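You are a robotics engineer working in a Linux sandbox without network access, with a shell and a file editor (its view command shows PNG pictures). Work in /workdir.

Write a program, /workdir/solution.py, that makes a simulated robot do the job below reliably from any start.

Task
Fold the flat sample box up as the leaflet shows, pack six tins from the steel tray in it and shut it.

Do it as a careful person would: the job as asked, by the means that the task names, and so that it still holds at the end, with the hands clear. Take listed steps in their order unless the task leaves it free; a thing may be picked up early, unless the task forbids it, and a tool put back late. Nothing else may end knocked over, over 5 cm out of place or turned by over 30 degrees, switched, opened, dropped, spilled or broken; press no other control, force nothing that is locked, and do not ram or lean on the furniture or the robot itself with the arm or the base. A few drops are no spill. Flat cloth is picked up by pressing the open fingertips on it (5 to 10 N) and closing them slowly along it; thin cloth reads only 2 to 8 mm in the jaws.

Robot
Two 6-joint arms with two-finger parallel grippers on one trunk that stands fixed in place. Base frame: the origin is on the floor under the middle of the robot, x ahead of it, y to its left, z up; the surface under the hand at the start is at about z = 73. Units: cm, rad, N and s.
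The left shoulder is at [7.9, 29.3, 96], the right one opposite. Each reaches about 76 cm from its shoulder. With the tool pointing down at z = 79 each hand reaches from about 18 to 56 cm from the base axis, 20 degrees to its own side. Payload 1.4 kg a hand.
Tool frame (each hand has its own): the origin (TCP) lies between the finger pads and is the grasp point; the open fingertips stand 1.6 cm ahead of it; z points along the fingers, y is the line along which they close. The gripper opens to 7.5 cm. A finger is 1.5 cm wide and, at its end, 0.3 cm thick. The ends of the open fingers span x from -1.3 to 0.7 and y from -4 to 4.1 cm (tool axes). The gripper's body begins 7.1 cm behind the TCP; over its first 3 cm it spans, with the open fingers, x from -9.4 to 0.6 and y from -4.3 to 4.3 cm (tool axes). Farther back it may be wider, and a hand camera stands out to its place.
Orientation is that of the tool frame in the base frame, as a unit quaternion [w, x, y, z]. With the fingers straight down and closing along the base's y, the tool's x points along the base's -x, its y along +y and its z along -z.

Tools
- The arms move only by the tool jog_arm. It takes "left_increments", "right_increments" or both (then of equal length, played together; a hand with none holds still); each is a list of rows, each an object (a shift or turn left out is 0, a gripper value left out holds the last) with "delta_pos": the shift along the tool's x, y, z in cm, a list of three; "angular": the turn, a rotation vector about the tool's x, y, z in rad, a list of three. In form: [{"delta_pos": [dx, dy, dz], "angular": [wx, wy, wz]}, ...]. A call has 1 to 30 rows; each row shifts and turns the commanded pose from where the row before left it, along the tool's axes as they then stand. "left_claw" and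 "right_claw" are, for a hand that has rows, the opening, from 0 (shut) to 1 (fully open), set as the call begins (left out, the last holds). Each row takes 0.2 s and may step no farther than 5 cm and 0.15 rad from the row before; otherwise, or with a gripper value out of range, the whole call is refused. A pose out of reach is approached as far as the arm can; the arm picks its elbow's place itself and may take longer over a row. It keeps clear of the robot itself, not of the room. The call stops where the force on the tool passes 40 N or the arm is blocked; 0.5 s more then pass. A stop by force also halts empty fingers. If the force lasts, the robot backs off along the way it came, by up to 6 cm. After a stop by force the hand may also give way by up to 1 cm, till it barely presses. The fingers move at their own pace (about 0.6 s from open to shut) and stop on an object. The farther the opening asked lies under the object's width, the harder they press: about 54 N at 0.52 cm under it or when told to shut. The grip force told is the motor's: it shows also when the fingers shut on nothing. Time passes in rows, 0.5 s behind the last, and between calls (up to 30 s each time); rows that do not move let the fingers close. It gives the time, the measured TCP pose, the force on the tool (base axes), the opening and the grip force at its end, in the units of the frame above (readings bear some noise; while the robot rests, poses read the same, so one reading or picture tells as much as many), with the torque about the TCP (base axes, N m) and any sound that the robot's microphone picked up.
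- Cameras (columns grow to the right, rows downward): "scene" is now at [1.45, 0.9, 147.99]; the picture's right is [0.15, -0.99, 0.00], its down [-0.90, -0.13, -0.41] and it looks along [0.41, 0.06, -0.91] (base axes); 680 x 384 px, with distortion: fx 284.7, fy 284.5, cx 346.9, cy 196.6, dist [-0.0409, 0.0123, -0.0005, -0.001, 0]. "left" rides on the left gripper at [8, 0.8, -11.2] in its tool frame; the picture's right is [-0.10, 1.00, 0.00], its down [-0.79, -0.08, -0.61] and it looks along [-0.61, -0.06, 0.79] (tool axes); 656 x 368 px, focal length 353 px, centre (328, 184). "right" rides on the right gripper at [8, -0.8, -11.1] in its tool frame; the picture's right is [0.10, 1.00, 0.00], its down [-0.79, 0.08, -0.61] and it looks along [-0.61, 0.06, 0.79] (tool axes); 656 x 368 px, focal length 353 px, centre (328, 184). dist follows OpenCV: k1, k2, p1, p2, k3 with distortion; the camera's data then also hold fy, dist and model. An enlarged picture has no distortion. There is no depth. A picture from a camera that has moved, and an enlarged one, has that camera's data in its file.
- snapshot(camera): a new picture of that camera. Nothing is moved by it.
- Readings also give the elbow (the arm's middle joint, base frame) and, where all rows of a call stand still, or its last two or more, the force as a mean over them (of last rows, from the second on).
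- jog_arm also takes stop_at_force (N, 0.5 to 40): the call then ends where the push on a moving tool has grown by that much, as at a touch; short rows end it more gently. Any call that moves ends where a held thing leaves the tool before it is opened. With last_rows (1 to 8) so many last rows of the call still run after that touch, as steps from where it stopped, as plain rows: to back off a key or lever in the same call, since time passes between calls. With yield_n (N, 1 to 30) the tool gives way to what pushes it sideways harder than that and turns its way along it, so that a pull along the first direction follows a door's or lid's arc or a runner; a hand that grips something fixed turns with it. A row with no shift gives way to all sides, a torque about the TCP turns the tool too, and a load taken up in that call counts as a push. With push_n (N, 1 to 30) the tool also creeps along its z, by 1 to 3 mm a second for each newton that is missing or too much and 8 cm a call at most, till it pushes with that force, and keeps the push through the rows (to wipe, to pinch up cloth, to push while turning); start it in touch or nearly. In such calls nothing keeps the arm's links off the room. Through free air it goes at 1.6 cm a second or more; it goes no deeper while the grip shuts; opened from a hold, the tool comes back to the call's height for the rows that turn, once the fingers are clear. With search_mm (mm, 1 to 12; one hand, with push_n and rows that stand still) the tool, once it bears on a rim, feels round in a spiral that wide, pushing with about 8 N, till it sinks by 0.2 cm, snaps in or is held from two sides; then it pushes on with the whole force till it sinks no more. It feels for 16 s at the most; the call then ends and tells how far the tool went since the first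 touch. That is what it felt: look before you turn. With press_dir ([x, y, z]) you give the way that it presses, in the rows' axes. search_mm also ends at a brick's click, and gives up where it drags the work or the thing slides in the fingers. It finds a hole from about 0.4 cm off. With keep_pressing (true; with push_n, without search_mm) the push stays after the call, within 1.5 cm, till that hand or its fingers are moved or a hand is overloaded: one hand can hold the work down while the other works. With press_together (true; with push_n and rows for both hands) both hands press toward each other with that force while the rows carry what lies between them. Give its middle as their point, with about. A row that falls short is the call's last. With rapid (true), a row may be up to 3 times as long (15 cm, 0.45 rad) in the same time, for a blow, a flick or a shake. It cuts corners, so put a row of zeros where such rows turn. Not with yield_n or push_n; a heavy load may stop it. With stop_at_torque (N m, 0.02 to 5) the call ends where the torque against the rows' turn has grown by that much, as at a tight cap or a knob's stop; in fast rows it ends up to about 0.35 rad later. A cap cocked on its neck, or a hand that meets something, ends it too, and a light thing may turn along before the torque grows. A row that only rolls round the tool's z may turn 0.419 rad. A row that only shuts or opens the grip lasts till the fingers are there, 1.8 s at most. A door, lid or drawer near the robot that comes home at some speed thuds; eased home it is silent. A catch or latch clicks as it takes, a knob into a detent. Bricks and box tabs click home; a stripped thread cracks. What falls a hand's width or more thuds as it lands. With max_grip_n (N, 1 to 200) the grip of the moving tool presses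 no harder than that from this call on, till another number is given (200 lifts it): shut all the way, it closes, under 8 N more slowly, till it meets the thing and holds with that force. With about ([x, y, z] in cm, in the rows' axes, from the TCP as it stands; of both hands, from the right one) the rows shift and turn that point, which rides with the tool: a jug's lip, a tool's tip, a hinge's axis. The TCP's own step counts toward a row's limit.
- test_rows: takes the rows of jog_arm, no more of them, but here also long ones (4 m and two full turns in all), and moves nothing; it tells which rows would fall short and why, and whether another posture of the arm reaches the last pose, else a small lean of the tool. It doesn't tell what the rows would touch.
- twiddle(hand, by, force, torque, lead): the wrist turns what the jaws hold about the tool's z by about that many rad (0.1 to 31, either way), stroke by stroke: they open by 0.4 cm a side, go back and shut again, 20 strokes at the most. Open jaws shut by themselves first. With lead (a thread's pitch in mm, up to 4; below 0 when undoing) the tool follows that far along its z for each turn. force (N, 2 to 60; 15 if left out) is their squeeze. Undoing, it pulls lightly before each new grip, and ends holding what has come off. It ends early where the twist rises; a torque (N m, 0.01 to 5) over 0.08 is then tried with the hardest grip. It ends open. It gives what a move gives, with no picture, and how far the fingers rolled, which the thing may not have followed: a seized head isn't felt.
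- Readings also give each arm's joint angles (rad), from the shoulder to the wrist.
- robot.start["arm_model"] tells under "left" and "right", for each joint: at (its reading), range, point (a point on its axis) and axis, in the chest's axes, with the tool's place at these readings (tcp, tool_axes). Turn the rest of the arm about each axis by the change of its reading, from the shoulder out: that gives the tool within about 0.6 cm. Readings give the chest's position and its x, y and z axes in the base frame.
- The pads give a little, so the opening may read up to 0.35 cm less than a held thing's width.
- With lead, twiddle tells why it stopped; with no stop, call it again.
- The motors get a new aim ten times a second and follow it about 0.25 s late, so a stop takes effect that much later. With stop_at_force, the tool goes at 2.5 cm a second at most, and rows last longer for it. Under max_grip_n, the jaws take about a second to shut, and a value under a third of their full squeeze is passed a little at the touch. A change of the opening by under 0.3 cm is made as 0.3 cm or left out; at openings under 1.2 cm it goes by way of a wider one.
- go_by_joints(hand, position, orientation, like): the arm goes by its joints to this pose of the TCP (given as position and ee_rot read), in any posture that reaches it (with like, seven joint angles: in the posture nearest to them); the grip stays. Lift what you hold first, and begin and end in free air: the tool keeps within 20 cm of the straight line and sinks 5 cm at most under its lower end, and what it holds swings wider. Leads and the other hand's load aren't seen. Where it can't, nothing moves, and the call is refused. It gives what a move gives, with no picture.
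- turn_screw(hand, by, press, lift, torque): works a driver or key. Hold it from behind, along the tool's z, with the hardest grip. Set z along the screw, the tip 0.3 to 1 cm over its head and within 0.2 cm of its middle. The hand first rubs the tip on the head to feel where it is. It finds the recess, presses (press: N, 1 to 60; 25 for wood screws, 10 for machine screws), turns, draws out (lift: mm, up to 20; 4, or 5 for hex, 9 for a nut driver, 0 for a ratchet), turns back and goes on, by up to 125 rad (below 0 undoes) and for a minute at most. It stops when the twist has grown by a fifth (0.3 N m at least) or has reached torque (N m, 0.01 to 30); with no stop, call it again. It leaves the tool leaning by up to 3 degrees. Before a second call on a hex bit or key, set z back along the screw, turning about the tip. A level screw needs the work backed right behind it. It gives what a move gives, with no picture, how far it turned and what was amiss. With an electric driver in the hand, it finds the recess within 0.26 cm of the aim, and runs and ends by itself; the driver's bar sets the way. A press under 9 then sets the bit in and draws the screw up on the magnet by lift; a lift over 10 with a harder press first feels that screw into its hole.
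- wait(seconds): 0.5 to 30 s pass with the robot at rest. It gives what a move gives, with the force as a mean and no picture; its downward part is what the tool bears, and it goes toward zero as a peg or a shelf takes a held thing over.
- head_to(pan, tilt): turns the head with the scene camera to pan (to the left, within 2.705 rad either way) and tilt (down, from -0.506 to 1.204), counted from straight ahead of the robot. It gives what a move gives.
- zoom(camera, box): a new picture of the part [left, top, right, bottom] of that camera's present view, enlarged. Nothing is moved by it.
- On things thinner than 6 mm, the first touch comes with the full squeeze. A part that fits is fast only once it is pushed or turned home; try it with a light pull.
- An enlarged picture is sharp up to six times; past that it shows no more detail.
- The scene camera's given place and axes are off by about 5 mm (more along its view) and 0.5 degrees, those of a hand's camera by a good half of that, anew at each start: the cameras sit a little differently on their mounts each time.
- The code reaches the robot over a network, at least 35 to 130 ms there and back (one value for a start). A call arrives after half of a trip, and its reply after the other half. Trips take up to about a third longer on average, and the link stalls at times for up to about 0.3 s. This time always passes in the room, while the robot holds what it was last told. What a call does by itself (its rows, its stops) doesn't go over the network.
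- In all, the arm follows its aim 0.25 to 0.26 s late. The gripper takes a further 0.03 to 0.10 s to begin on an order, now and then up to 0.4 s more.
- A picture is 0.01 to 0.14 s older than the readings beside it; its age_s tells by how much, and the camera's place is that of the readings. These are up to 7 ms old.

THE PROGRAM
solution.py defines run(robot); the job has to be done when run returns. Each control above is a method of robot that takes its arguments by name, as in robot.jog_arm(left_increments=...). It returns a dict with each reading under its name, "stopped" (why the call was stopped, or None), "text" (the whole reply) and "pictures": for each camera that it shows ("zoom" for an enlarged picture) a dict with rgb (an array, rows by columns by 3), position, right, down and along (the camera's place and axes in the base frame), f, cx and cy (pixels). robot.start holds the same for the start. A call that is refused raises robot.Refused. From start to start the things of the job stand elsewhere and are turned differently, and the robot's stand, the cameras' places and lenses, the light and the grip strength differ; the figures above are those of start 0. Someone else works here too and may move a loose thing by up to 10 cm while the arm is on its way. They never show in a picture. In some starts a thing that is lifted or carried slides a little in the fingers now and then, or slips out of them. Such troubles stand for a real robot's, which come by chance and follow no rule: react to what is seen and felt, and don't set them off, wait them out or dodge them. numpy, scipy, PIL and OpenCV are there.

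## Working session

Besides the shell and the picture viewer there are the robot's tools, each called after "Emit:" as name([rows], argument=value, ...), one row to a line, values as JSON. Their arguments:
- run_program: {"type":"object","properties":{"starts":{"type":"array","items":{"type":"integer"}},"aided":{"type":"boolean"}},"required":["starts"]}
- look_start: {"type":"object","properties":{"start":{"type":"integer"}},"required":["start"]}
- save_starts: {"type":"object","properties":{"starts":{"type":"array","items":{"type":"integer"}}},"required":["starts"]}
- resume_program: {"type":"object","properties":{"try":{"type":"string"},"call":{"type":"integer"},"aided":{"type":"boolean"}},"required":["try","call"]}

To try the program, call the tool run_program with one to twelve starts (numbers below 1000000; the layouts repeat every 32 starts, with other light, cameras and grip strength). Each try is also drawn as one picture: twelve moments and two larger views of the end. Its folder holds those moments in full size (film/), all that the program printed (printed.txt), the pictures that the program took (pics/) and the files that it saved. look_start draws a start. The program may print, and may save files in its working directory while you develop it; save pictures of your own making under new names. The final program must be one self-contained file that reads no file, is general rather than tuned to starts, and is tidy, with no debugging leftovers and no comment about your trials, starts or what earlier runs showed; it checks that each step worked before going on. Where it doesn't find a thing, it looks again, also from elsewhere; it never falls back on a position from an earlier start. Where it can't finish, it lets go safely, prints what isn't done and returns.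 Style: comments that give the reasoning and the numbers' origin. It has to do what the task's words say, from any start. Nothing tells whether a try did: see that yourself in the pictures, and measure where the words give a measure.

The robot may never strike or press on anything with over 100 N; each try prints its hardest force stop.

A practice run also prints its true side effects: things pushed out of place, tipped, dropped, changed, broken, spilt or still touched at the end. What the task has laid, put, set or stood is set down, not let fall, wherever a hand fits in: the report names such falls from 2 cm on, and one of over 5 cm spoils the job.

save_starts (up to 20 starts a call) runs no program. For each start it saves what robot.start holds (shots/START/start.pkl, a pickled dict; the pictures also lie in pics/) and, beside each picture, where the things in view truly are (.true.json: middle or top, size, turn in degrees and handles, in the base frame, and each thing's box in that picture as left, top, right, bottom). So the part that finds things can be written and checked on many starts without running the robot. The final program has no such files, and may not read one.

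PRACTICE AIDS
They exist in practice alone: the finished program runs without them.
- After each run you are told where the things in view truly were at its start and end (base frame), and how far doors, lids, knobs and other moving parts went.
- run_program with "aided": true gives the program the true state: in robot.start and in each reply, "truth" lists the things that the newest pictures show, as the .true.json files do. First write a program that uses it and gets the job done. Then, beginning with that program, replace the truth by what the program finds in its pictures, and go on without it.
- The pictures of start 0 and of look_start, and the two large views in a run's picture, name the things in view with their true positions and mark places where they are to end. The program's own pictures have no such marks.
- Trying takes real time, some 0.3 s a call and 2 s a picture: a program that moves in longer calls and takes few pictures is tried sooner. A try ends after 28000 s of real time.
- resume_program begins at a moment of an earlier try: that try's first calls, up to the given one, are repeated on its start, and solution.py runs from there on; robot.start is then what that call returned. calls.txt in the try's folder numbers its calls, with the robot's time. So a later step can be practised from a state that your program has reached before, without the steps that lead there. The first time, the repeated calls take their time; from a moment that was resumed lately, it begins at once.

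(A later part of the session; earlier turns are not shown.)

```bash
cd /workdir; cat dev/src/e_world.py dev/src/g_eyes.py
```

```text
# ---------------------------------------------------------------- what is where
TABLE_Z = 73.0
HANDS = ("left", "right")


def blocks(**sizes):
    ends = np.cumsum(list(sizes.values()))
    return {name: np.arange(end - size, end) for (name, size), end in zip(sizes.items(), ends)}


# The state, in cm and degrees. A joint truly stands at its reading plus a fixed
# offset plus a small play that changes as it moves; a mount is a camera's error.
SLOT = blocks(box=6, creases=len(CREASES), scene_mount=6, left_offset=6, left_play=6, left_mount=6,
              right_offset=6, right_play=6, right_mount=6)
SLOT.update({name: SLOT["creases"][[k]] for k, name in enumerate(CREASES)})
PLAY = np.array([0.12, 0.12, 0.15, 0.3, 0.3, 0.2])
# The hand cameras' places in their tool frames; the pictures' own are noisy.
LENS = {hand: frame(Rotation.from_matrix(np.array([[0.098 * s, -0.787, -0.609], [0.995, 0.078 * s, 0.059 * s],
                                                   [0, -0.612, 0.791]])).as_matrix(), [8.0, -0.79 * s, -11.2])
        for hand, s in SIGN.items()}


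def carried_by(crease):
    """For each panel: does it turn with this crease?"""
    def hangs(name):
        return name is not None and (name == crease or hangs(NET[name].parent))
    return np.array([hangs(name) for name in NET])


CARRIED = {name: carried_by(name) for name in CREASES}


def twists(pose_of, x, slots):
    """How a pose moves (shift at the origin, turn) per unit of each of these state values."""
    back, result = inverse(pose_of(x)), []
    for k in slots:
        nudged = x.copy()
        nudged[k] += 1e-4
        d = (pose_of(nudged) @ back) / 1e-4
        result.append([*d[:3, 3], d[2, 1], d[0, 2], d[1, 0]])
    return np.array(result).T


class World:
    """A Kalman filter over the box, its creases, and the errors of arms and cameras."""

    def __init__(self):
        spread = np.zeros(SLOT["right_mount"][-1] + 1)
        spread[SLOT["box"]] = 1
        spread[SLOT["creases"]] = 0.3
        spread[SLOT["scene_mount"]] = [0.5, 0.5, 0.8, 0.5, 0.5, 0.5]
        for hand in HANDS:
            spread[SLOT[hand + "_offset"]] = [1.0, 1.3, 1.5, 3.0, 2.0, 2.0]
            spread[SLOT[hand + "_play"]] = PLAY
            spread[SLOT[hand + "_mount"]] = [0.2, 0.2, 0.25, 0.3, 0.3, 0.3]
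        self.x, self.cov = np.zeros(len(spread)), np.diag(spread ** 2)
        self.joints, self.opening = {}, {}

    def assume(self, name, value, spread):
        """Forget what was known of a part of the state, and take this instead."""
        slots = SLOT[name]
        self.cov[slots, :] = self.cov[:, slots] = 0
        self.cov[slots, slots] = np.square(spread)
        self.x[slots] = value

    def doubt(self, name, spread):
        self.cov[SLOT[name], SLOT[name]] += np.square(spread)

    def put_box(self, pose, shift):
        """The box lies on the table within about shift cm of this pose."""
        self.assume("box", [*pose[:2, 3], 0, 0, 0, deg(yaw_of(pose))], [shift, shift, 0.03, 0.1, 0.1, 1 + 2.5 * shift])

    def supposing(self, shape, pose=None, shift=0.6, wander=3.0):
        """A copy in which some creases are about at the angles of shape, and the box about at pose.

        The other folded creases may have wandered by so many degrees, as they do whenever the card is handled.
        """
        world = copy(self)
        world.x, world.cov = self.x.copy(), self.cov.copy()
        for name, angle in self.angles().items():
            if name in shape:
                world.assume(name, shape[name], 2.5 if name in ("rim", "inner") else 5)
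            else:
                k = SLOT[name][0]
                world.cov[k, k] = max(world.cov[k, k], (wander if abs(angle) > 3 else 0.3) ** 2)
        if pose is not None:
            world.put_box(pose, shift)
        return world

    def note_readings(self, reply):
        for hand in HANDS:
            q = np.delete(reply[hand + "_joint angles"], 2)
            # The play is new after about half a radian of travel.
            keep = np.exp(-np.abs(q - self.joints.get(hand, q)) / 0.5)
            slots = SLOT[hand + "_play"]
            self.x[slots] *= keep
            self.cov[slots, :] *= keep[:, None]
            self.cov[:, slots] *= keep
            self.cov[slots, slots] += PLAY ** 2 * (1 - keep ** 2)
            self.joints[hand], self.opening[hand] = q, reply[hand + "_grip_width"]

    def box(self, x=None):
        b = (self.x if x is None else x)[SLOT["box"]]
        return frame(rot(Z * rad(b[5])) @ rot(rad([b[3], b[4], 0])), b[:3] + TABLE_Z * Z)

    def angles(self, x=None):
        return dict(zip(CREASES, (self.x if x is None else x)[SLOT["creases"]]))

    def frames(self, x=None):
        return panel_frames(self.angles(x), self.box(x))

    def joint_error(self, hand, q, x):
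        return rad(x[SLOT[hand + "_offset"]] + x[SLOT[hand + "_play"]] + sag(hand, q))

    def true_joints(self, hand, x=None):
        return self.joints[hand] + self.joint_error(hand, self.joints[hand], self.x if x is None else x)

    def tool(self, hand, x=None):
        """Where the tool truly is."""
        return arm_chain(hand, self.true_joints(hand, x))[0]

    def reading_for(self, hand, pose):
        """The pose to command for the tool to be truly at this one."""
        q = arm_angles(hand, pose)[0]
        return arm_chain(hand, q - self.joint_error(hand, q, self.x))[0] @ inverse(arm_chain(hand, q)[0]) @ pose

    def pose_for(self, hand, reading):
        q = arm_angles(hand, reading)[0]
        return arm_chain(hand, q + self.joint_error(hand, q, self.x))[0] @ inverse(arm_chain(hand, q)[0]) @ reading

    def camera(self, view, x=None):
        x = self.x if x is None else x
        mount = x[SLOT[view.camera + "_mount"]]
        if view.camera == "scene":
            return frame(rot(rad(mount[3:])) @ view.pose[:3, :3], view.pose[:3, 3] + mount[:3])
        return self.tool(view.camera, x) @ LENS[view.camera] @ frame(rot(rad(mount[3:])), mount[:3])

    def view(self, camera, picture):
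        """A picture taken at the last readings, with the arms masked out."""
        view = View(camera, picture)
        pose = self.camera(view)
        for hand in HANDS:
            pieces = arm_pieces(hand, self.true_joints(hand), self.opening[hand])
            for piece in pieces[:5] if hand == camera else pieces:
                view.hide(piece, pose, grow=12 if hand == camera else 3)
        return view

    def edge_slopes(self, view, x, index, normal):
        """Pixels of these edge points, and how they move along their normals with the state."""
        frames, pose = self.frames(x), self.camera(view, x)
        points = place_cuts(frames, index)[0]
        pixels = view.project(points, pose)
        pull = np.column_stack([np.sum((view.project(points + 0.01 * e, pose) - pixels) * normal, 1) / 0.01 for e in (X, Y, Z)])
        wrench = np.hstack([pull, np.cross(points, pull)])
        slope = np.zeros((len(index), len(x)))
        slope[:, SLOT["box"]] = wrench @ twists(self.box, x, SLOT["box"])
        for name in CREASES:
            axis = rad(frames[name][:3, :3] @ NET[name].axis)
            twist = np.r_[np.cross(apply(frames[name], NET[name].pivot), axis), axis]
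            slope[:, SLOT[name][0]] = (wrench @ twist) * CARRIED[name][CUT_PANEL[index]]
        slots = np.concatenate([SLOT[key] for key in SLOT if key.startswith(view.camera + "_")])
        slope[:, slots] = -wrench @ twists(lambda at: self.camera(view, at), x, slots)
        return pixels, slope

    def silhouette(self, view):
        """The area (square cm) of card that this view should show, and that over which its green says otherwise."""
        pose, frames = self.camera(view), self.frames()
        pixels = np.mgrid[4:view.size[0]:8, 4:view.size[1]:8].reshape(2, -1).T
        pixels = pixels[view.shows(pixels)]
        if not len(pixels):
            return 0.0, 0.0
        table = view.onto_plane(pixels, pose, TABLE_Z)
        share = first_panel_hit(frames, pose[:3, 3], table)
        card = np.isfinite(share)
        beside = np.all(np.abs(apply(inverse(frames["floor"]), table)[:, :2] - [0, -6.5]) < [19, 30], 1)
        area = (8 * np.minimum(share, 1) * ((table - pose[:3, 3]) @ pose[:3, 2]) / view.focal[0]) ** 2
        return area[card].sum(), area[(card | beside) & (card != view.green(pixels[None])[0])].sum()

    def fit(self, view, start=None, rounds=9):
        """Move the state till the model's cut edges lie on those seen (iterated Kalman update).

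        Each edge is looked for only as far off as the state's doubt allows, and
        counts the less the farther it lies from what the others say.
        """
        x = (self.x if start is None else start).copy()
        prior = np.linalg.inv(self.cov)
        cov = self.cov
        for turn in range(rounds):
            expected, _, normal = visible_cuts(view, self.camera(view, x), self.frames(x))
            pixels, slope = self.edge_slopes(view, x, expected, normal)
            reach = np.clip(2.5 * np.sqrt(np.sum(slope @ cov * slope, 1)) + 2.5, 3, 45)
            offset = find_edges(view, pixels, normal, reach)
            index, offset, slope, reach = (a[~np.isnan(offset)] for a in (expected, offset, slope, reach))
            step = np.zeros(len(x))
            for scale in (1.0, 0.6, 0.4, 0.3, 0.25):
                # Neighbouring points share their errors, hence a noise of as much as 1.8 pixels.
                trust = (1 + ((slope @ step - offset) / (scale * reach)) ** 2) ** (-1 if turn < 4 else -2) / 1.8 ** 2
                weight = prior + slope.T @ (slope * trust[:, None])
                step = np.linalg.solve(weight, prior @ (self.x - x) + slope.T @ (trust * offset))
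            x += step
            cov = np.linalg.inv(weight) + self.cov * 0.25 ** (turn + 1) * (turn < rounds - 3)
        world = copy(self)
        world.x, world.cov = x, (cov + cov.T) / 2
        return Fit(world, view, expected, index[np.abs(slope @ step - offset) < 1.5], (x - self.x) @ prior @ (x - self.x))


class Fit:
    """A world fitted to a view, and how well it explains that view."""

    def __init__(self, world, view, expected, found, strain):
        self.world, self.expected, self.found = world, expected, found
        self.card, self.wrong = world.silhouette(view)
        self.agrees = self.wrong < 0.15 * self.card + 5
        self.good = self.agrees and len(found) >= max(12, 0.6 * len(expected))
        self.score = len(found) - 0.7 * (len(expected) - len(found)) - 0.5 * self.wrong - 0.3 * strain

    def doubts(self, name):
        """Are most of the edges missing that this crease should bring into view?"""
        expected, found = (CARRIED[name][CUT_PANEL[index]].sum() for index in (self.expected, self.found))
        return found < 0.5 * expected - 2

    def differs(self, other):
        return np.abs(self.world.x - other.world.x)[SLOT["creases"]].max() > 12


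HEAD_POSES = [(-0.2, 1.1), (0.25, 1.0), (-0.55, 0.95)]  # pan and tilt; the first shows box and tray alike
TIN_COUNT = 6
# The lid's wings come down to 8.7 cm from the middle and its flap to v = 5.9. These spots
# keep about a centimetre from them and between the tins, and more between the rows for a finger.
SPOTS = np.array([[u, v, CARD + TIN_HEIGHT / 2] for v in (-3.3, 2.6) for u in (5.55, 0, -5.55)])
CLEARLY = 6  # the lead in score by which one reading of a picture must beat another


class Eyes(Rig):
    """Looks that tell where things are and what a step has done to the card."""

    def __init__(self, robot):
        super().__init__(robot)
        self.shapes = [{}]  # what the creases may have become since the last look, the likeliest first
        self.calibrated, self.worked = set(), set()  # hands and creases
        self.random = np.random.default_rng(0)
        self.head = None
        self.first_sight = None  # the head's first view, and the box's pose in it
        self.world.put_box(frame(rot(Z * rad(BEST_PLACE[2])), [*BEST_PLACE[:2], TABLE_Z]), 20)  # that is: anywhere

    def snap(self, camera):
        return self.masked(camera, self.call("snapshot", camera=camera)["pictures"][camera])

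    def zoom(self, wide, points):
        """An enlarged part of the head's view that shows these points."""
        pixels = wide.project(points, self.world.camera(wide))
        low, high = np.clip([pixels.min(0) - 12, pixels.max(0) + 12], 0, wide.size)
        return self.masked("scene", self.call("zoom", camera="scene", box=[*map(int, low), *map(int, high)])["pictures"]["zoom"])

    def masked(self, camera, picture):
        """A view in which the robot's plate and the tins in the box and in the hand hide the card."""
        view = self.world.view(camera, picture)
        view.bare = view.hidden.copy()
        if camera == "scene":
            view.hide(box_corners((5, PLATE_FRONT), (-45, 45), (PLATE_TOP,)), self.world.camera(view), grow=2)
        tins = [apply(self.world.box(), middle) for middle in self.room.packed]
        for middle in tins + [apply(self.world.tool(hand), TIN_GRIP) for hand in self.carrying]:
            view.hide(Drum(middle).corners(), self.world.camera(view), grow=4)
        return view

    def expect(self, shape, *others):
        """The creases are about to be bent. They may end in this shape, short of it, beyond it or in one of the others."""
        now = self.world.angles()
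        self.worked.update(shape)
        count = 1 + int(max(abs(angle - now[name]) for name, angle in shape.items()) / 15)
        self.shapes = [{name: now[name] + share * (angle - now[name]) for name, angle in shape.items()}
                       for share in (*np.linspace(1, 0, count + 1), 1 + 1 / count)] + list(others)

    def weigh(self, view, worlds):
        """The world that explains a view best, and whether it does so clearly. In a tie the first wins."""
        fits = [world.fit(view) for world in worlds]
        fits[0].score += CLEARLY / 2
        best = max(fits, key=lambda fit: fit.score)
        return best, not any(fit.differs(best) and fit.score > best.score - CLEARLY for fit in fits)

    def check(self, hand):
        """Just before a touch: place the box anew by this hand's camera, so that the arm's errors cancel."""
        view, box = self.snap(hand), self.world.box()
        for shift in (0.6, 2.0):
            fit = self.world.supposing({}, box, shift, wander=1.5).fit(view)
            if fit.good:
                self.world = fit.world
                moved, turned = gap_between(box, self.world.box())
                if moved > 2.5 or turned > rad(7):
                    raise Trouble("the box has moved")
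                return view
        # Some views show few edges; then it must do that the green is where it should be.
        card, wrong = self.world.silhouette(view)
        if wrong > 0.15 * card + 5:
            raise Trouble("the box is not as it was")
        return view

    def look(self, hand):
        """See what a step has done: by this hand's camera if that leaves no doubt, else by the head's."""
        fit, clear = self.weigh(self.snap(hand), [self.world.supposing(shape, self.world.box(), 1.0) for shape in self.shapes])
        if fit.good and clear:
            self.world, self.shapes = fit.world, [{}]
        else:
            self.survey()

    def survey(self):
        """With both hands out of the way, find the box and all else anew by the head's camera."""
        for hand in HANDS:
            self.park(hand)
        found = False
        for pan, tilt in HEAD_POSES:
            if self.head != (pan, tilt):
                self.call("head_to", pan=pan, tilt=tilt)
                self.head = pan, tilt
                self.world.doubt("scene_mount", [0.1] * 6)
            wide = self.snap("scene")
            close = self.place_box(wide)
            if close:
                found = True
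                self.room.standing = find_standing(wide, self.world.camera(wide), self.world.frames()) or self.room.standing
                # The edge is sought before the box comes near it, but with all that is known of the camera by now.
                first, box = self.first_sight = self.first_sight or (wide, self.world.box())
                self.room.put_edge(find_table_edge(first, self.world.camera(first), box))
                if self.count_tins(wide, close) >= TIN_COUNT:
                    return
        if not found:
            raise Trouble("the box is not to be seen")

    def place_box(self, wide):
        """Find the box by its outline, then its pose and shape by its edges in an enlarged view. Gives that view, or None."""
        before = self.world
        placed = [find_box(wide, before.camera(wide), {**before.angles(), **shape}, before.box(), np.arange(-64, 65, 4))
                  for shape in self.shapes]
        worlds = [before.supposing(shape, pose, 0.8) for shape, (pose, _) in zip(self.shapes, placed)]
        self.world = worlds[int(np.argmax([score for _, score in placed]))]
        close = self.zoom(wide, np.vstack([place_cuts(world.frames(), slice(None))[0] for world in worlds[:1] + [self.world]]))
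        fit = self.weigh(close, worlds)[0]
        for name in sorted(self.worked):  # a crease whose panels aren't where they should be may stand at any angle
            if fit.doubts(name):
                others = [fit.world.supposing({name: angle}, fit.world.box()).fit(close) for angle in range(-10, 141, 15)]
                best = max(others, key=lambda other: other.score)
                fit = best if best.score > fit.score + CLEARLY else fit
        self.world = fit.world if fit.good else before
        if not fit.good:
            return None
        self.shapes = [{}]
        return close

    def count_tins(self, wide, close):
        """Note which tins are packed, which are loose, and where the tray stands. Gives their number."""
        box, room, tins = self.world.box(), self.room, []
        if self.world.angles()["back"] > 20:  # the raised lid hides them, and they are all in by then
            return TIN_COUNT

        def outside(at):
            return NET["floor"].outside(apply(inverse(box), at))

        def search(view, height, points, margin, pitch, least):
            corner = np.min(points, 0)[:2] - margin
            found = find_tins(view, self.world.camera(view), TABLE_Z + height + TIN_HEIGHT, corner, np.max(points, 0)[:2] + margin - corner, pitch)
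            return [at for at, score in found if score > least]

        rough = search(wide, TRAY_FLOOR, [[room.edge, -60], [75, 50]], 0, 0.2, 0.5)
        rough = [at for at in rough if outside(at) > 0 and all(slab.outside(at) > 0 for slab in room.standing)]
        while rough:
            near = np.linalg.norm(np.subtract(rough, rough[0]), axis=1) < 20
            group, rough = np.array(rough)[near], list(np.array(rough)[~near])
            view = self.zoom(wide, np.vstack([group + 8 * way for way in (X, -X, Y, -Y)]))
            tins += [at for at in search(view, TRAY_FLOOR, group, 11, 0.12, 0.55)
                     if outside(at) > 0 and all(np.linalg.norm(at - other) > 3 for other in tins)]
        tray, count = find_tray(tins, room.tray)
        if count > max(1, len(tins) - 2):
            room.put_tray(tray)
        on_tray = [bool(room.tray_parts) and room.tray_parts[0].outside(at) < 0 for at in tins]
        tins = [at if on else at - TRAY_FLOOR * Z for at, on in zip(tins, on_tray)]
        inside = [apply(inverse(box), at) for at in search(close, CARD, apply(box, SPOTS), 6, 0.12, 0.55) if outside(at) < -1.5]
        # A tin that was felt in the jaws till it stood in the box is there, even if shadow hides it.
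        unseen = [old for old in room.packed if all(np.linalg.norm(old - at) > 3 for at in inside)]
        tidy = [np.all(np.abs(SPOTS - at) < [1.15, 1.3, 1], 1).any() for at in inside]
        room.packed = [at for at, good in zip(inside, tidy) if good] + unseen[:max(TIN_COUNT - len(inside) - len(tins), 0)]
        room.loose = tins + [apply(box, at) for at, good in zip(inside, tidy) if not good]
        return len(room.packed) + len(room.loose)

    def calibrate(self, hand):
        """Learn an arm's and its camera's errors from three views of the box, as unlike as the arm allows."""
        turns, seen = leanings((0, 18, 36), 8, 12), []
        targets = apply(self.world.box(), [[0, 0, 0], [-6, 6, 0], [-6, -6, 0]])
        poses = frames_of(turns, targets[:, None] - turns @ apply(LENS[hand], 29 * Z)).reshape(-1, 4, 4)
        q, room = arm_angles(hand, poses)
        keep = (room > 0.25) & (poses[:, 2, 3] > TABLE_Z + 11)  # till then the tips may be 2.5 cm off
        poses, q = poses[keep], q[keep] * [1, 1, 1, 1, 1, 0.6]
        clear = self.room.spare(hand, poses[:, None], [Stage(OPEN, self.world.frames(), other=self.balls(OTHER[hand]))]) > 1.5
        poses, q, before = poses[clear], q[clear], self.world
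        for _ in range(min(3, len(poses))):
            merit = cdist(q, seen).min(1) if seen else -np.abs(q[:, 5]) / 2
            k = np.argmax(merit - 0.8 * slant(poses[:, :3, :3]) + self.random.uniform(0, 0.15, len(q)))
            self.travel(hand, poses[k], OPEN)
            view, world = self.snap(hand), self.world
            # The errors may be beyond one fit's reach, so it begins from several guesses.
            guesses = self.random.multivariate_normal(world.x, world.cov, 8)
            fit = max((world.fit(view, guess) for guess in (world.x, *guesses)), key=lambda fit: fit.score)
            if not fit.good or len(fit.found) < 0.75 * len(fit.expected):
                self.world = before
                raise Trouble(f"the {hand} hand's camera does not see the box as the head's did")
            self.world = fit.world
            seen.append(q[k])
        self.room.offsets[hand] = rad(self.world.x[SLOT[hand + "_offset"]])
        self.calibrated.add(hand)

    def approach(self, hand, place, opening):
        """Take a hand to a pose given in the box frame, with the other out of the way unless it holds, and look from there."""
        if OTHER[hand] not in self.held:
            self.park(OTHER[hand])
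        self.unhold(hand)
        if hand not in self.calibrated:
            self.calibrate(hand)
        self.travel(hand, self.world.box() @ place, opening)
        self.check(hand)
```

```bash
cd /workdir; cat dev/lab2.py; cat dev/g.sh dev/p.sh; cat dev/x1.py; cat dev/ed.py; cat dev/off.py; ls runs | tail -30; nproc
```

```text
import pickle,time,base64,zlib,traceback
np.set_printoptions(precision=2,suppress=True,linewidth=250)
SHORT={'right side':'near','left side':'far','right front ear':'near front ear','right back ear':'near back ear','left front ear':'far front ear','left back ear':'far back ear','front wall':'front','wall top':'rim','inner wall':'inner','back wall':'back','lid':'lid','lid flap':'flap','right lid wing':'near wing','left lid wing':'far wing'}
LOG=open('log.txt','w');NC=[0];SNAP={};LOOKS=[];TRUTH={};T0=time.time();STEP=[0]
def log(*a): print(NC[0],*a,file=LOG,flush=True)
def ff(v,n=1): return ','.join('%.*f'%(n,x) for x in np.ravel(v))
def sh(k): return k.replace(' front ear','F').replace(' back ear','B').replace(' wing','W')
def wrap(cls,name):
    def deco(f):
        old=getattr(cls,name);setattr(cls,name,lambda s,*a,**k:f(old,s,*a,**k))
    return deco
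def state(s): return {k:v for k,v in s.__dict__.items() if k not in('robot','last','first_sight') and not callable(v)}
@wrap(Rig,'call')
def _(old,s,name,**kw):
    try: r=old(s,name,**kw)
    finally: NC[0]+=1
    if r.get('truth') and r.get('pictures'):
        tr=r['truth'];TRUTH['a']={SHORT.get(t['name'][16:],t['name']):t['now'] for t in tr if 'now' in t}
        for t in tr:
            if t['name']=='flat sample box': TRUTH['b']=[*t['centre'][:2],(t['yaw']+360)%360-180]
    ex=[l for l in r['text'].split('\n') if l and not l.startswith(('left_','right_','chest','head','t:')) and 'allow a turn' not in l and 'so far' not in l]
    if ex and (name=='jog_arm' or 'heard' in r['text']): log('TEXT',ex)
    return r
@wrap(Rig,'play')
def _(old,s,paths,speed,**kw):
    try: return old(s,paths,speed,**kw)
    finally:
        for h in paths:
            r=s.last;B=s.world.box();T=inverse(B)@s.world.tool(h);R=B[:3,:3]
            log(h[0],'tip',ff(apply(T,TIP*Z)),'z',ff(T[:3,2],2),'e',ff((read_pose(r,h)[:3,3]-s.aim[h][:3,3])@R),'F',ff(np.array(r[h+'_wrist_force'])@R,0),'M',ff(np.array(r[h+'_moment'])@R,2),'w',r[h+'_grip_width'],round(r[h+'_gripper_force']))
FITS=[]
@wrap(World,'fit')
def _(old,s,*a,**k):
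    f=old(s,*a,**k);FITS.append(f);return f
@wrap(Eyes,'masked')
def _(old,s,camera,picture):
    LOOKS.append((NC[0],camera,{k:v for k,v in picture.items() if k!='rgb'},pickle.dumps(state(s)),dict(TRUTH)));return old(s,camera,picture)
def tell(s,tag):
    w=s.world;a=w.angles();t=TRUTH.get('a',{});f=[f for f in FITS if f.world is w] or FITS[-1:]
    rv=[g.score for g in FITS if f and g.differs(f[-1])]
    log(tag,*['%s%d/%d w%d/%d s%d%s'%('' if f.good else 'BAD ',len(f.found),len(f.expected),f.wrong,f.card,f.score,' r%d'%max(rv) if rv else '') for f in f[-1:]],'box',ff(w.x[SLOT['box']][[0,1,5]]),ff(TRUTH.get('b',[])),
        ' '.join('%s=%.0f%s'%(sh(k),a[k],'/%.0f'%t[k] if k in t else '') for k in a if abs(a[k])>1.5 or abs(t.get(k,0))>1.5));FITS.clear()
def told(name,tag):
    @wrap(Eyes,name)
    def _(old,s,*a,**k):
        if FITS and name=='place_box': tell(s,'UNSURE')
        try: return old(s,*a,**k)
        finally:
            if FITS: tell(s,tag+' '+(a[0][0] if isinstance(a[0],str) else ''))
told('check','check');told('look','LOOK');told('place_box','SURVEY');told('calibrate','CAL')
@wrap(Eyes,'count_tins')
def _(old,s,*a):
    n=old(s,*a);r=s.room
    log('TINS',n,'edge %.1f'%r.edge,'tray',None if r.tray is None else ff([*r.tray[:2,3],deg(yaw_of(r.tray))%180],0),'stand',[ff([*k.outline.min(0),*k.outline.max(0)],0) for k in r.standing],'loose',len(r.loose),'packed',[ff(p[:2]) for p in r.packed]);return n
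def say(p):
    if isinstance(p,Pinch): return '%s %s along %s flip %d skew %d back %.1f top %.0f'%(p.name,p.hand,p.along,p.flip,p.skew,p.back,p.top)
    if isinstance(p,Push): return '%s m%.1f z %s'%(p.hand,p.merit,ff(p.poses[1][:3,2]))
    if isinstance(p,np.ndarray): return 'at '+ff(p[:3,3],0)+' z '+ff(p[:3,2]) if p.ndim==2 else ff(p)
    if isinstance(p,list): return ' '.join('%s:%s'%(ff(q[0][:2],0),''.join(sorted({k[0][0] for k in q[1]}))) for q in p)
    return ' | '.join(map(say,p)) if isinstance(p,tuple) else str(p)
@wrap(Hands,'arrange')
def _(old,s,planner):
    p=old(s,planner);log('PLAN',say(p));return p
for nm in('drag','slide'):
    @wrap(Hands,nm)
    def _(old,s,h,p,goal,nm=nm):
        log('PLAN',nm,h,say(p),'to',ff([*goal[:2,3],deg(yaw_of(goal))]));return old(s,h,p,goal)
@wrap(Packer,'take_tin')
def _(old,s,tin,h,pick):
    log('PLAN take',h,ff(tin),'z',ff(pick[:3,2],2),'y',ff(pick[:3,1],2));r=old(s,tin,h,pick);log('TAKEN',ff(r,2));return r
@wrap(Packer,'tins_near')
def _(old,s,view,middle,reach):
    r=old(s,view,middle,reach);log('SEEN',reach,[ff((a-middle)[:2],2) for a in r]);return r
@wrap(Packer,'set_tin')
def _(old,s,h,inside,spot,place):
    log('PLAN set',h,ff(spot),'z',ff(place[:3,2],2),'y',ff(place[:3,1],2));old(s,h,inside,spot,place);log('SET',ff(s.room.packed[-1],2))
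@wrap(Job,'pursue')
def _(old,s,what,attempt,*a):
    def att():
        SNAP[NC[0]]=pickle.dumps((state(s),what,s.first_sight and s.room.edge));log('STEP',what,'t=%d real=%d'%(s.last['t'],time.time()-T0))
        if len(SNAP)%5==0: dump()
        try: attempt()
        except Trouble as e: log('TROUBLE',e,[f.name for f in traceback.extract_tb(e.__traceback__) if f.name not in('_','<lambda>','att')]);raise
    if STOP and what.startswith(STOP): raise Unfinished('stop')
    return old(s,what,att,*a)
STOP=None
def dump(): pickle.dump(SNAP,open('snap.pkl','wb'));pickle.dump(LOOKS,open('looks.pkl','wb'))
for c in (World,Room,Slab,Drum): c.__module__='solmod'
import sys,types
sys.modules['solmod']=types.ModuleType('solmod');sys.modules['solmod'].__dict__.update(World=World,Room=Room,Slab=Slab,Drum=Drum)
_run=run
def run(robot):
    if 'RESUME' in globals():
        d,what,edge=pickle.loads(zlib.decompress(base64.b64decode(RESUME[1])));NC[0]=RESUME[0]
        @wrap(Job,'__init__')
        def _(old,s,robot): old(s,robot);s.__dict__.update(d);s.first_sight=True
        @wrap(Job,'steps')
        def _(old,s):
            st=old(s);s.first_sight=None;return st[[x[0] for x in st].index(what):]
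        globals()['find_table_edge']=lambda *a:edge
    try: _run(robot)
    finally: log('END real=%d'%(time.time()-T0));dump()
#!/bin/bash
# dev/g.sh RUN [from] [to] [regex]
d=$(ls -d /workdir/runs/$1* | tail -1); awk -v a=${2:-0} -v b=${3:-99999} '$1>=a&&$1<=b' $d/log.txt | grep -E "${4:-PLAN|LOOK|SURVEY|UNSURE|TEXT|TROUBLE|CAL|BAD|TINS|END}" | cut -c1-${W:-220}
#!/bin/bash
# compact peek log
W=400 /workdir/dev/g.sh $1 ${2:-0} ${3:-9999} . | sed -E 's/ (far|near)B=[-0-9\/]*//g; s/ M [-0-9.,]*//; s/PEEK [^ ]*/=>/' | awk '/=>/{$1="";printf "%s",$0;next}{printf "\n%s",substr($0,1,150)}';echo
@wrap(Hands,'roll')
def _(old,s,push):
    SPY[0]=push.hand
    try: old(s,push)
    finally: SPY[0]=0
@wrap(Hands,'turn')
def _(old,s,push,*a):
    SPY[0]=push.hand
    try: old(s,push,*a)
    finally: SPY[0]=0
@wrap(Job,'double_front')
def _(old,s):
    s.world=s.world.supposing({'front':40,'rim':16,'inner':30})
    s.bend_front();s.roll_front();raise SystemExit
Job.recover=lambda s:sys.exit()
_r2=run
def run(robot):
    with suppress(SystemExit): _r2(robot)
class F:
    def __init__(s,name): s.p='/workdir/dev/src/'+name+'.py';s.s=open(s.p).read()
    def sub(s,a,b):
        assert s.s.count(a)==1,(a,s.s.count(a));s.s=s.s.replace(a,b);s.save();return s
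    def cut(s,a,b,new):
        i=s.s.index(a);j=s.s.index(b,i) if b else len(s.s);s.s=s.s[:i]+new+s.s[j:];s.save();return s
    def save(s): open(s.p,'w').write(s.s)
# offline: load a job state. usage: exec(open('/workdir/dev/off.py').read()); s=load('058_start11',321)
import sys,pickle,types,os,glob
os.chdir('/tmp')
src=''.join(open(f).read() for f in sorted(glob.glob('/workdir/dev/src/*.py')))+open('/workdir/dev/lab2.py').read()
exec(src,globals())
def load(run,call):
    d,what,edge=pickle.loads(pickle.load(open(glob.glob('/workdir/runs/%s*/snap.pkl'%run)[0],'rb'))[call])
    s=Job.__new__(Job);s.top_bent=False;s.__dict__.update(d);return s
def worst(s,hand,pose,stage):
    q=arm_angles(hand,pose)[0];b=arm_balls(hand,pose,q,stage.opening);out=[]
    for name,p in NET.items():
        g=np.where(ON_FINGER&(name in stage.touched),9,p.distance(apply(inverse(stage.frames[name]),b)))-RADII-KEEP;out.append((round(g.min(),2),name,int(g.argmin())))
    for name,sl in [('thing',k) for k in s.room.obstacles()]+[('table',s.room.table),('plate',ROBOT_BODY[0])]:
        g=sl.distance(b)-RADII-KEEP
        if name=='plate': g=np.where(ON_HAND,g,99)
        if name=='table' and 'table' in stage.touched: g=np.where(ON_FINGER,9,g)
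        out.append((round(g.min(),2),name,int(g.argmin())))
    return [(float(a),n,(np.round(HAND_BALLS[k,[0,2,5]],1).tolist() if k<len(HAND_BALLS) else 'link')) for a,n,k in sorted(out)[:2]]
def why(s,n=3,holder=False):
    old=s.choose
    def choose(hand,poses,stages,cost,batch=250):
        r=old(hand,poses,stages,cost,batch)
        if holder or stages[0].other is None:
            q,room=s.room.reach(hand,poses);ok=np.flatnonzero(room.min(1)>0.05);print(hand,'reachable',len(ok),'of',len(poses),'result',r)
            if not len(ok): k=room.min(1).argmax();print('   best room',room[k].round(2),'q',q[k,room[k].argmin()].round(2))
            for i in ok[np.argsort(cost[ok])[:n]]:
                sp=np.array([s.room.spare(hand,poses[[i]][:,[j]],[st])[0] for j,st in enumerate(stages)]);j=sp.argmin()
                print('  ',i,round(cost[i],2),np.round(poses[i,1,:3,2],2),np.round(poses[i,1,:3,0],2),np.round(sp,1),j,worst(s,hand,poses[i,j],stages[j]))
        return r
    s.choose=choose
039_start10
040_start10
041_start10
042_start10
043_start10
044_start10
045_start10
046_start10
047_start10
048_start10
049_start10
050_start10
051_start10
052_start10
053_start10
054_start10
055_start12
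056_start12
057_start11
057_start3
058_start11
058_start12
058_start3
058_start7
059_start12
060_start12
061_start11
062_start11
063_start11
064_start11
2
```

```bash
cd /workdir; grep -h "TEXT" runs/05[5-9]*/log.txt runs/06*/log.txt | cut -c1-420 | sed -E 's/^[0-9]+ //' | sort | uniq -c | sort -rn | head -30; cat dev/spy.py
```

```text
     15 TEXT ['stopped in row 2 (left hand): the held thing left the tool; the commanded pose is now the measured one']
      3 TEXT ['right hand out of reach, approached as far as the arm can: row 5 (row 5: joint 4 at its end (1 is at the shoulder); short by 0.8 cm and 0.0 rad)']
      2 TEXT ['stopped in row 2 (right hand): the force on the tool passed its limit at 40 N (the readings are from after the stop); the commanded pose is now the measured one']
      2 TEXT ['stopped in row 2 (left hand): the force on the tool passed its limit at 42 N (the readings are from after the stop); the commanded pose is now the measured one']
      2 TEXT ['stopped in row 1 (left hand): the held thing left the tool; the commanded pose is now the measured one']
      2 TEXT ['right hand out of reach, approached as far as the arm can: row 8 (row 8: joint 4 at its end (1 is at the shoulder); short by 1.1 cm and 0.052 rad)']
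      2 TEXT ['right hand out of reach, approached as far as the arm can: row 5 (row 5: joint 4 at its end (1 is at the shoulder); short by 2.3 cm and 0.122 rad)']
      2 TEXT ['right hand out of reach, approached as far as the arm can: row 5 (row 5: joint 4 at its end (1 is at the shoulder); short by 1.5 cm and 0.0 rad)']
      2 TEXT ['right hand out of reach, approached as far as the arm can: row 5 (row 5: joint 4 at its end (1 is at the shoulder); short by 1.3 cm and 0.0 rad)']
      2 TEXT ['right hand out of reach, approached as far as the arm can: row 4 (row 4: joint 4 at its end (1 is at the shoulder); short by 0.6 cm and 0.0 rad)']
      1 TEXT ['stopped in row 6 (right hand): the force on the tool passed its limit at 40 N (the readings are from after the stop); the commanded pose is now the measured one']
      1 TEXT ['stopped in row 3 (right hand): the held thing left the tool; the commanded pose is now the measured one']
      1 TEXT ['stopped in row 2 (left hand): the force on the tool passed its limit at 43 N (the readings are from after the stop); the commanded pose is now the measured one']
      1 TEXT ['stopped in row 2 (left hand): the force on the tool passed its limit at 40 N (the readings are from after the stop); the commanded pose is now the measured one']
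      1 TEXT ['stopped in row 1 (right hand): the force on the tool passed its limit at 40 N (the readings are from after the stop); the commanded pose is now the measured one']
      1 TEXT ['right hand out of reach, approached as far as the arm can: row 8 (row 8: joint 4 at its end (1 is at the shoulder); short by 2.2 cm and 0.122 rad)']
      1 TEXT ['right hand out of reach, approached as far as the arm can: row 7 (row 7: joint 4 at its end (1 is at the shoulder); short by 1.9 cm and 0.122 rad)']
      1 TEXT ['right hand out of reach, approached as far as the arm can: row 6 (row 6: joint 4 at its end (1 is at the shoulder); short by 2.4 cm and 0.122 rad)']
      1 TEXT ['right hand out of reach, approached as far as the arm can: row 6 (row 6: joint 4 at its end (1 is at the shoulder); short by 1.2 cm and 0.052 rad)']
      1 TEXT ['right hand out of reach, approached as far as the arm can: row 5 (row 5: joint 4 at its end (1 is at the shoulder); short by 1.6 cm and 0.0 rad)']
      1 TEXT ['right hand out of reach, approached as far as the arm can: row 5 (row 5: joint 4 at its end (1 is at the shoulder); short by 1.2 cm and 0.052 rad)']
      1 TEXT ['right hand out of reach, approached as far as the arm can: row 4 (row 4: joint 4 at its end (1 is at the shoulder); short by 1.6 cm and 0.07 rad)']
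      1 TEXT ['right hand out of reach, approached as far as the arm can: row 4 (row 4: joint 4 at its end (1 is at the shoulder); short by 1.2 cm and 0.052 rad)']
      1 TEXT ['right hand out of reach, approached as far as the arm can: row 4 (row 4: joint 4 at its end (1 is at the shoulder); short by 0.9 cm and 0.017 rad)']
      1 TEXT ['right hand out of reach, approached as far as the arm can: row 4 (row 4: joint 4 at its end (1 is at the shoulder); short by 0.8 cm and 0.035 rad)']
      1 TEXT ['right hand out of reach, approached as far as the arm can: row 11 (row 11: joint 4 at its end (1 is at the shoulder); short by 0.9 cm and 0.052 rad)']
      1 TEXT ['right hand out of reach, approached as far as the arm can: row 11 (row 11: joint 4 at its end (1 is at the shoulder); short by 0.9 cm and 0.035 rad)']
      1 TEXT ['heard: click, click']
      1 TEXT ["left hand out of reach, approached as far as the arm can: row 2 (row 2: the arm can't take that pose from this posture; short by 0.1 cm and 0.07 rad)"]
      1 TEXT ["left hand out of reach, approached as far as the arm can: row 2 (row 2: the arm can't take that pose from this posture; short by 0.0 cm and 0.07 rad)", 'heard: click, click']
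SPY=[0]
def peek(s,cam='scene'):
    r=s.call('snapshot',camera=cam);a=TRUTH.get('a',{})
    LOOKS.append((NC[0],cam,{},b'',{}))
    log('PEEK',ff(TRUTH.get('b',[])),' '.join('%s=%.0f'%(sh(k),a[k]) for k in CREASES if k in a and abs(a[k])>1.5))
@wrap(Rig,'play')
def _(old,s,paths,speed,**kw):
    try: return old(s,paths,speed,**kw)
    finally:
        if SPY[0] and SPY[0] in paths: peek(s)
```

```bash
cd /workdir; W=260 dev/g.sh 064 0 9999 . | tail -90
```

```text
321 STEP doubling the front wall t=503 real=0
321 PLAN right m-0.4 z 0.2,-0.1,-1.0
322 r tip -1.8,12.3,10.1 z 0.20,-0.07,-0.98 e -0.1,0.1,-0.0 F 5,3,-1 M 0.01,0.07,0.06 w 3.02 0
323 PEEK 39.7,-19.0,8.0 front=40 rim=16 inner=30 far=81 farF=81 near=80 nearF=82 nearB=80
324 check r 50/52 w7/293 s44 box 39.6,-19.2,8.0 39.7,-19.0,8.0 front=41/40 rim=16/16 inner=30/30 far=80/81 farF=83/81 farB=82 near=84/80 nearF=81/82 nearB=81/80
325 r tip -1.7,12.0,3.5 z 0.21,-0.07,-0.98 e -0.0,0.3,0.3 F -1,-0,2 M 0.02,0.03,-0.03 w 3.02 0
326 PEEK 39.7,-19.0,8.0 front=40 rim=16 inner=30 far=81 farF=81 near=80 nearF=82 nearB=80
327 r tip -1.6,11.9,3.5 z 0.21,-0.07,-0.98 e 0.1,0.4,0.2 F 0,3,4 M -0.19,-0.21,-0.08 w 0.27 55
328 PEEK 39.7,-18.9,7.0 front=38 rim=35 inner=16 far=81 farF=81 near=80 nearF=82 nearB=80
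329 r tip -1.4,12.4,3.7 z 0.21,0.80,-0.56 e 0.3,0.3,0.8 F 1,-4,7 M -0.34,0.20,0.10 w 0.27 55
330 PEEK 39.8,-17.8,8.0 front=45 rim=87 inner=15 far=81 farF=81 near=80 nearF=81 nearB=80
331 r tip -1.6,11.9,3.2 z 0.21,-0.07,-0.97 e 0.1,0.3,0.2 F -4,-2,2 M 0.07,-0.04,0.06 w 0.24 55
332 PEEK 39.9,-18.9,8.0 front=33 rim=45 inner=9 far=81 farF=81 near=80 nearF=81 nearB=80
333 r tip -1.5,11.8,3.2 z 0.21,-0.08,-0.97 e 0.2,0.2,0.2 F -3,-2,1 M -0.03,-0.04,0.06 w 2.05 0
334 PEEK 39.9,-18.9,8.0 front=33 rim=44 inner=22 far=81 farF=81 near=80 nearF=81 nearB=80
335 r tip -1.5,12.4,10.0 z 0.20,-0.08,-0.98 e 0.1,0.2,0.0 F -0,-1,-1 M -0.02,-0.01,0.07 w 2.05 0
336 PEEK 39.9,-18.9,8.0 front=33 rim=44 inner=22 far=81 farF=81 near=80 nearF=81 nearB=80
337 LOOK r 52/52 w15/298 s47 box 39.8,-19.1,8.6 39.9,-18.9,8.0 front=37/33 rim=41 inner=6/22 far=79/81 farF=83/81 farB=82/80 near=84/80 nearF=81/81 nearB=81/80
337 PLAN left m0.4 z 0.4,-0.6,-0.7 | at -2,-5,2 z 0.2,0.2,-1.0
338 r tip -1.8,-4.7,3.6 z 0.16,0.19,-0.97 e -0.1,-0.0,0.1 F 3,-1,-1 M -0.06,0.04,-0.01 w 0.0 38
339 check r 75/77 w7/464 s62 box 39.7,-19.1,9.2 39.9,-18.9,8.0 front=35/33 rim=49 inner=13 far=80/81 farF=81 farB=82/80 near=84/80 nearF=81/81 nearB=81/80
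340 r tip -1.8,-4.6,1.3 z 0.17,0.20,-0.97 e -0.0,0.0,0.3 F 0,0,2 M -0.03,0.08,-0.03 w 0.0 38
341 r tip -1.8,-4.6,0.7 z 0.17,0.20,-0.97 e 0.0,0.0,0.3 F -0,-0,1 M -0.00,0.10,-0.03 w 0.0 38
342 r tip -1.9,-4.6,0.4 z 0.16,0.20,-0.97 e 0.0,0.0,0.3 F -2,-0,3 M 0.01,-0.00,0.02 w 0.0 38
343 r tip -1.8,-4.5,0.3 z 0.16,0.20,-0.97 e -0.0,0.1,0.5 F -2,-3,9 M -0.04,0.01,0.05 w 0.0 38
344 r tip -2.0,-4.7,0.1 z 0.15,0.18,-0.97 e 0.7,1.4,1.2 F -1,-0,23 M 0.10,0.03,0.06 w 0.0 38
345 l tip -1.3,18.2,9.9 z 0.37,-0.62,-0.69 e 0.0,0.2,0.3 F 1,0,3 M 0.07,0.01,-0.02 w 5.56 0
346 PEEK 39.9,-18.9,8.0 front=33 rim=44 inner=22 far=81 farB=80 near=80 nearB=80
347 check l 50/54 w9/109 s42 box 39.7,-19.1,9.2 39.9,-18.9,8.0 front=35/33 rim=49/44 inner=13/22 far=80/81 farF=81 farB=82/80 near=84/80 nearF=81/81 nearB=81/80
348 l tip -0.4,15.9,5.1 z 0.37,-0.62,-0.69 e -0.4,0.0,-0.1 F -1,2,3 M 0.06,0.02,-0.09 w 5.56 0
349 PEEK 39.9,-18.9,8.0 front=33 rim=44 inner=22 far=81 farF=81 farB=80 near=80 nearF=81 nearB=80
350 l tip 0.2,10.9,6.1 z 0.37,-0.62,-0.69 e -0.2,-0.0,-0.1 F -2,4,1 M -0.07,-0.10,-0.08 w 5.56 0
351 PEEK 39.9,-18.9,8.0 front=52 rim=46 inner=30 farF=81 near=80 nearF=81 nearB=80
352 l tip 0.0,8.7,5.8 z 0.38,-0.62,-0.69 e -0.2,0.1,0.0 F -3,4,2 M -0.00,-0.02,-0.07 w 5.56 0
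353 PEEK 39.9,-18.9,8.0 front=64 rim=52 inner=33 far=80 farF=83 farB=80 near=80 nearF=83 nearB=80
354 l tip -0.1,7.6,5.0 z 0.37,-0.60,-0.71 e -0.1,-0.1,0.2 F -2,6,4 M -0.11,-0.05,-0.03 w 5.56 0
355 PEEK 39.9,-18.9,8.0 front=71 rim=58 inner=36 far=80 farF=88 farB=80 near=79 nearF=88 nearB=80
356 l tip 0.1,6.8,4.9 z 0.37,-0.54,-0.75 e -0.1,-0.8,0.9 F -3,4,5 M -0.11,0.05,-0.05 w 4.97 0
357 PEEK 39.9,-18.9,8.0 front=78 rim=57 inner=38 far=80 farF=98 farB=80 near=80 nearF=98 nearB=80
358 l tip 0.0,6.3,4.3 z 0.38,-0.44,-0.81 e 0.0,-1.6,1.5 F -3,6,10 M -0.01,0.10,-0.10 w 4.43 3
359 PEEK 39.9,-18.9,8.0 front=89 rim=56 inner=43 far=86 farF=111 farB=80 near=86 nearF=111 nearB=80
360 l tip 0.2,6.5,4.1 z 0.38,-0.45,-0.81 e 0.2,-2.3,2.0 F -3,2,10 M -0.06,0.06,0.05 w 4.48 6
361 PEEK 39.9,-18.9,8.0 front=89 rim=56 inner=43 far=86 farF=112 farB=80 near=86 nearF=112 nearB=80
362 l tip -0.0,6.5,3.9 z 0.36,-0.29,-0.88 e 0.3,-2.8,2.6 F -3,6,23 M 0.09,0.27,-0.00 w 4.0 16
363 PEEK 39.9,-18.9,8.0 front=91 rim=47 inner=58 far=89 farF=113 farB=80 near=89 nearF=113 nearB=80
364 l tip -0.0,7.4,1.7 z 0.39,0.01,-0.92 e 0.2,-2.8,0.9 F -2,4,9 M -0.60,0.09,-0.00 w 2.24 20
365 PEEK 39.9,-18.9,8.0 front=90 rim=92 inner=68 far=89 farF=90 farB=80 near=89 nearF=90 nearB=80
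366 l tip 0.2,7.6,2.3 z 0.39,0.01,-0.92 e 0.1,0.2,-0.4 F -3,6,-4 M -0.27,-0.50,-0.01 w 0.84 55
367 PEEK 39.9,-19.0,8.0 front=90 rim=69 inner=111 far=89 farF=90 farB=80 near=89 nearF=90 nearB=80
368 l tip 0.2,7.2,2.3 z 0.39,-0.27,-0.88 e 0.2,-0.1,-0.2 F 4,-10,-4 M 0.48,0.01,-0.14 w 1.76 12
369 PEEK 39.9,-18.9,8.0 front=89 rim=63 inner=104 far=89 farF=90 farB=80 near=89 nearF=90 nearB=80
370 l tip -0.2,7.8,2.2 z 0.37,0.01,-0.93 e -0.2,0.5,-0.4 F -3,9,-2 M -0.40,-0.19,0.04 w 0.84 55
371 PEEK 39.8,-18.7,9.0 front=90 rim=72 inner=108 far=88 farF=90 farB=80 near=88 nearF=90 nearB=80
372 l tip 0.1,7.5,2.3 z 0.39,-0.26,-0.88 e 0.1,0.1,-0.3 F 1,-8,-1 M 0.69,-0.19,0.03 w 1.67 15
373 PEEK 39.8,-18.7,9.0 front=90 rim=71 inner=108 far=88 farF=90 farB=80 near=88 nearF=90 nearB=80
374 TEXT ['heard: click, click']
374 l tip -0.3,7.8,2.3 z 0.37,0.02,-0.93 e -0.3,0.4,-0.3 F -2,11,-1 M -0.46,-0.06,-0.06 w 0.86 55
375 PEEK 39.8,-18.7,9.0 front=90 rim=81 inner=100 far=89 farF=90 farB=80 near=89 nearF=90 nearB=80
376 r tip -1.9,-4.3,3.2 z 0.16,0.20,-0.97 e -0.1,0.3,-0.0 F -0,-0,-2 M -0.06,-0.05,0.02 w 0.0 38
377 l tip -0.1,7.2,2.7 z 0.37,-0.00,-0.93 e -0.1,-0.1,0.1 F -3,7,1 M -0.03,-0.07,0.04 w 7.51 0
378 PEEK 39.9,-19.0,9.0 front=90 rim=80 inner=99 far=89 farF=90 farB=80 near=89 nearF=90 nearB=80
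379 l tip -2.2,7.1,6.8 z 0.37,-0.00,-0.93 e -0.3,-0.2,-0.4 F 3,-6,-1 M -0.03,0.00,-0.03 w 7.51 0
380 PEEK 39.9,-19.0,9.0 front=90 rim=80 inner=99 far=89 farF=90 farB=80 near=89 nearF=90 nearB=80
381 LOOK l 35/44 w3/207 s26 r16 box 39.7,-19.3,8.7 39.9,-19.0,9.0 front=98/90 rim=77/80 inner=118/99 far=90/89 farF=90/90 farB=82/80 near=90/89 nearF=90/90 nearB=81/80
381 END real=189
```

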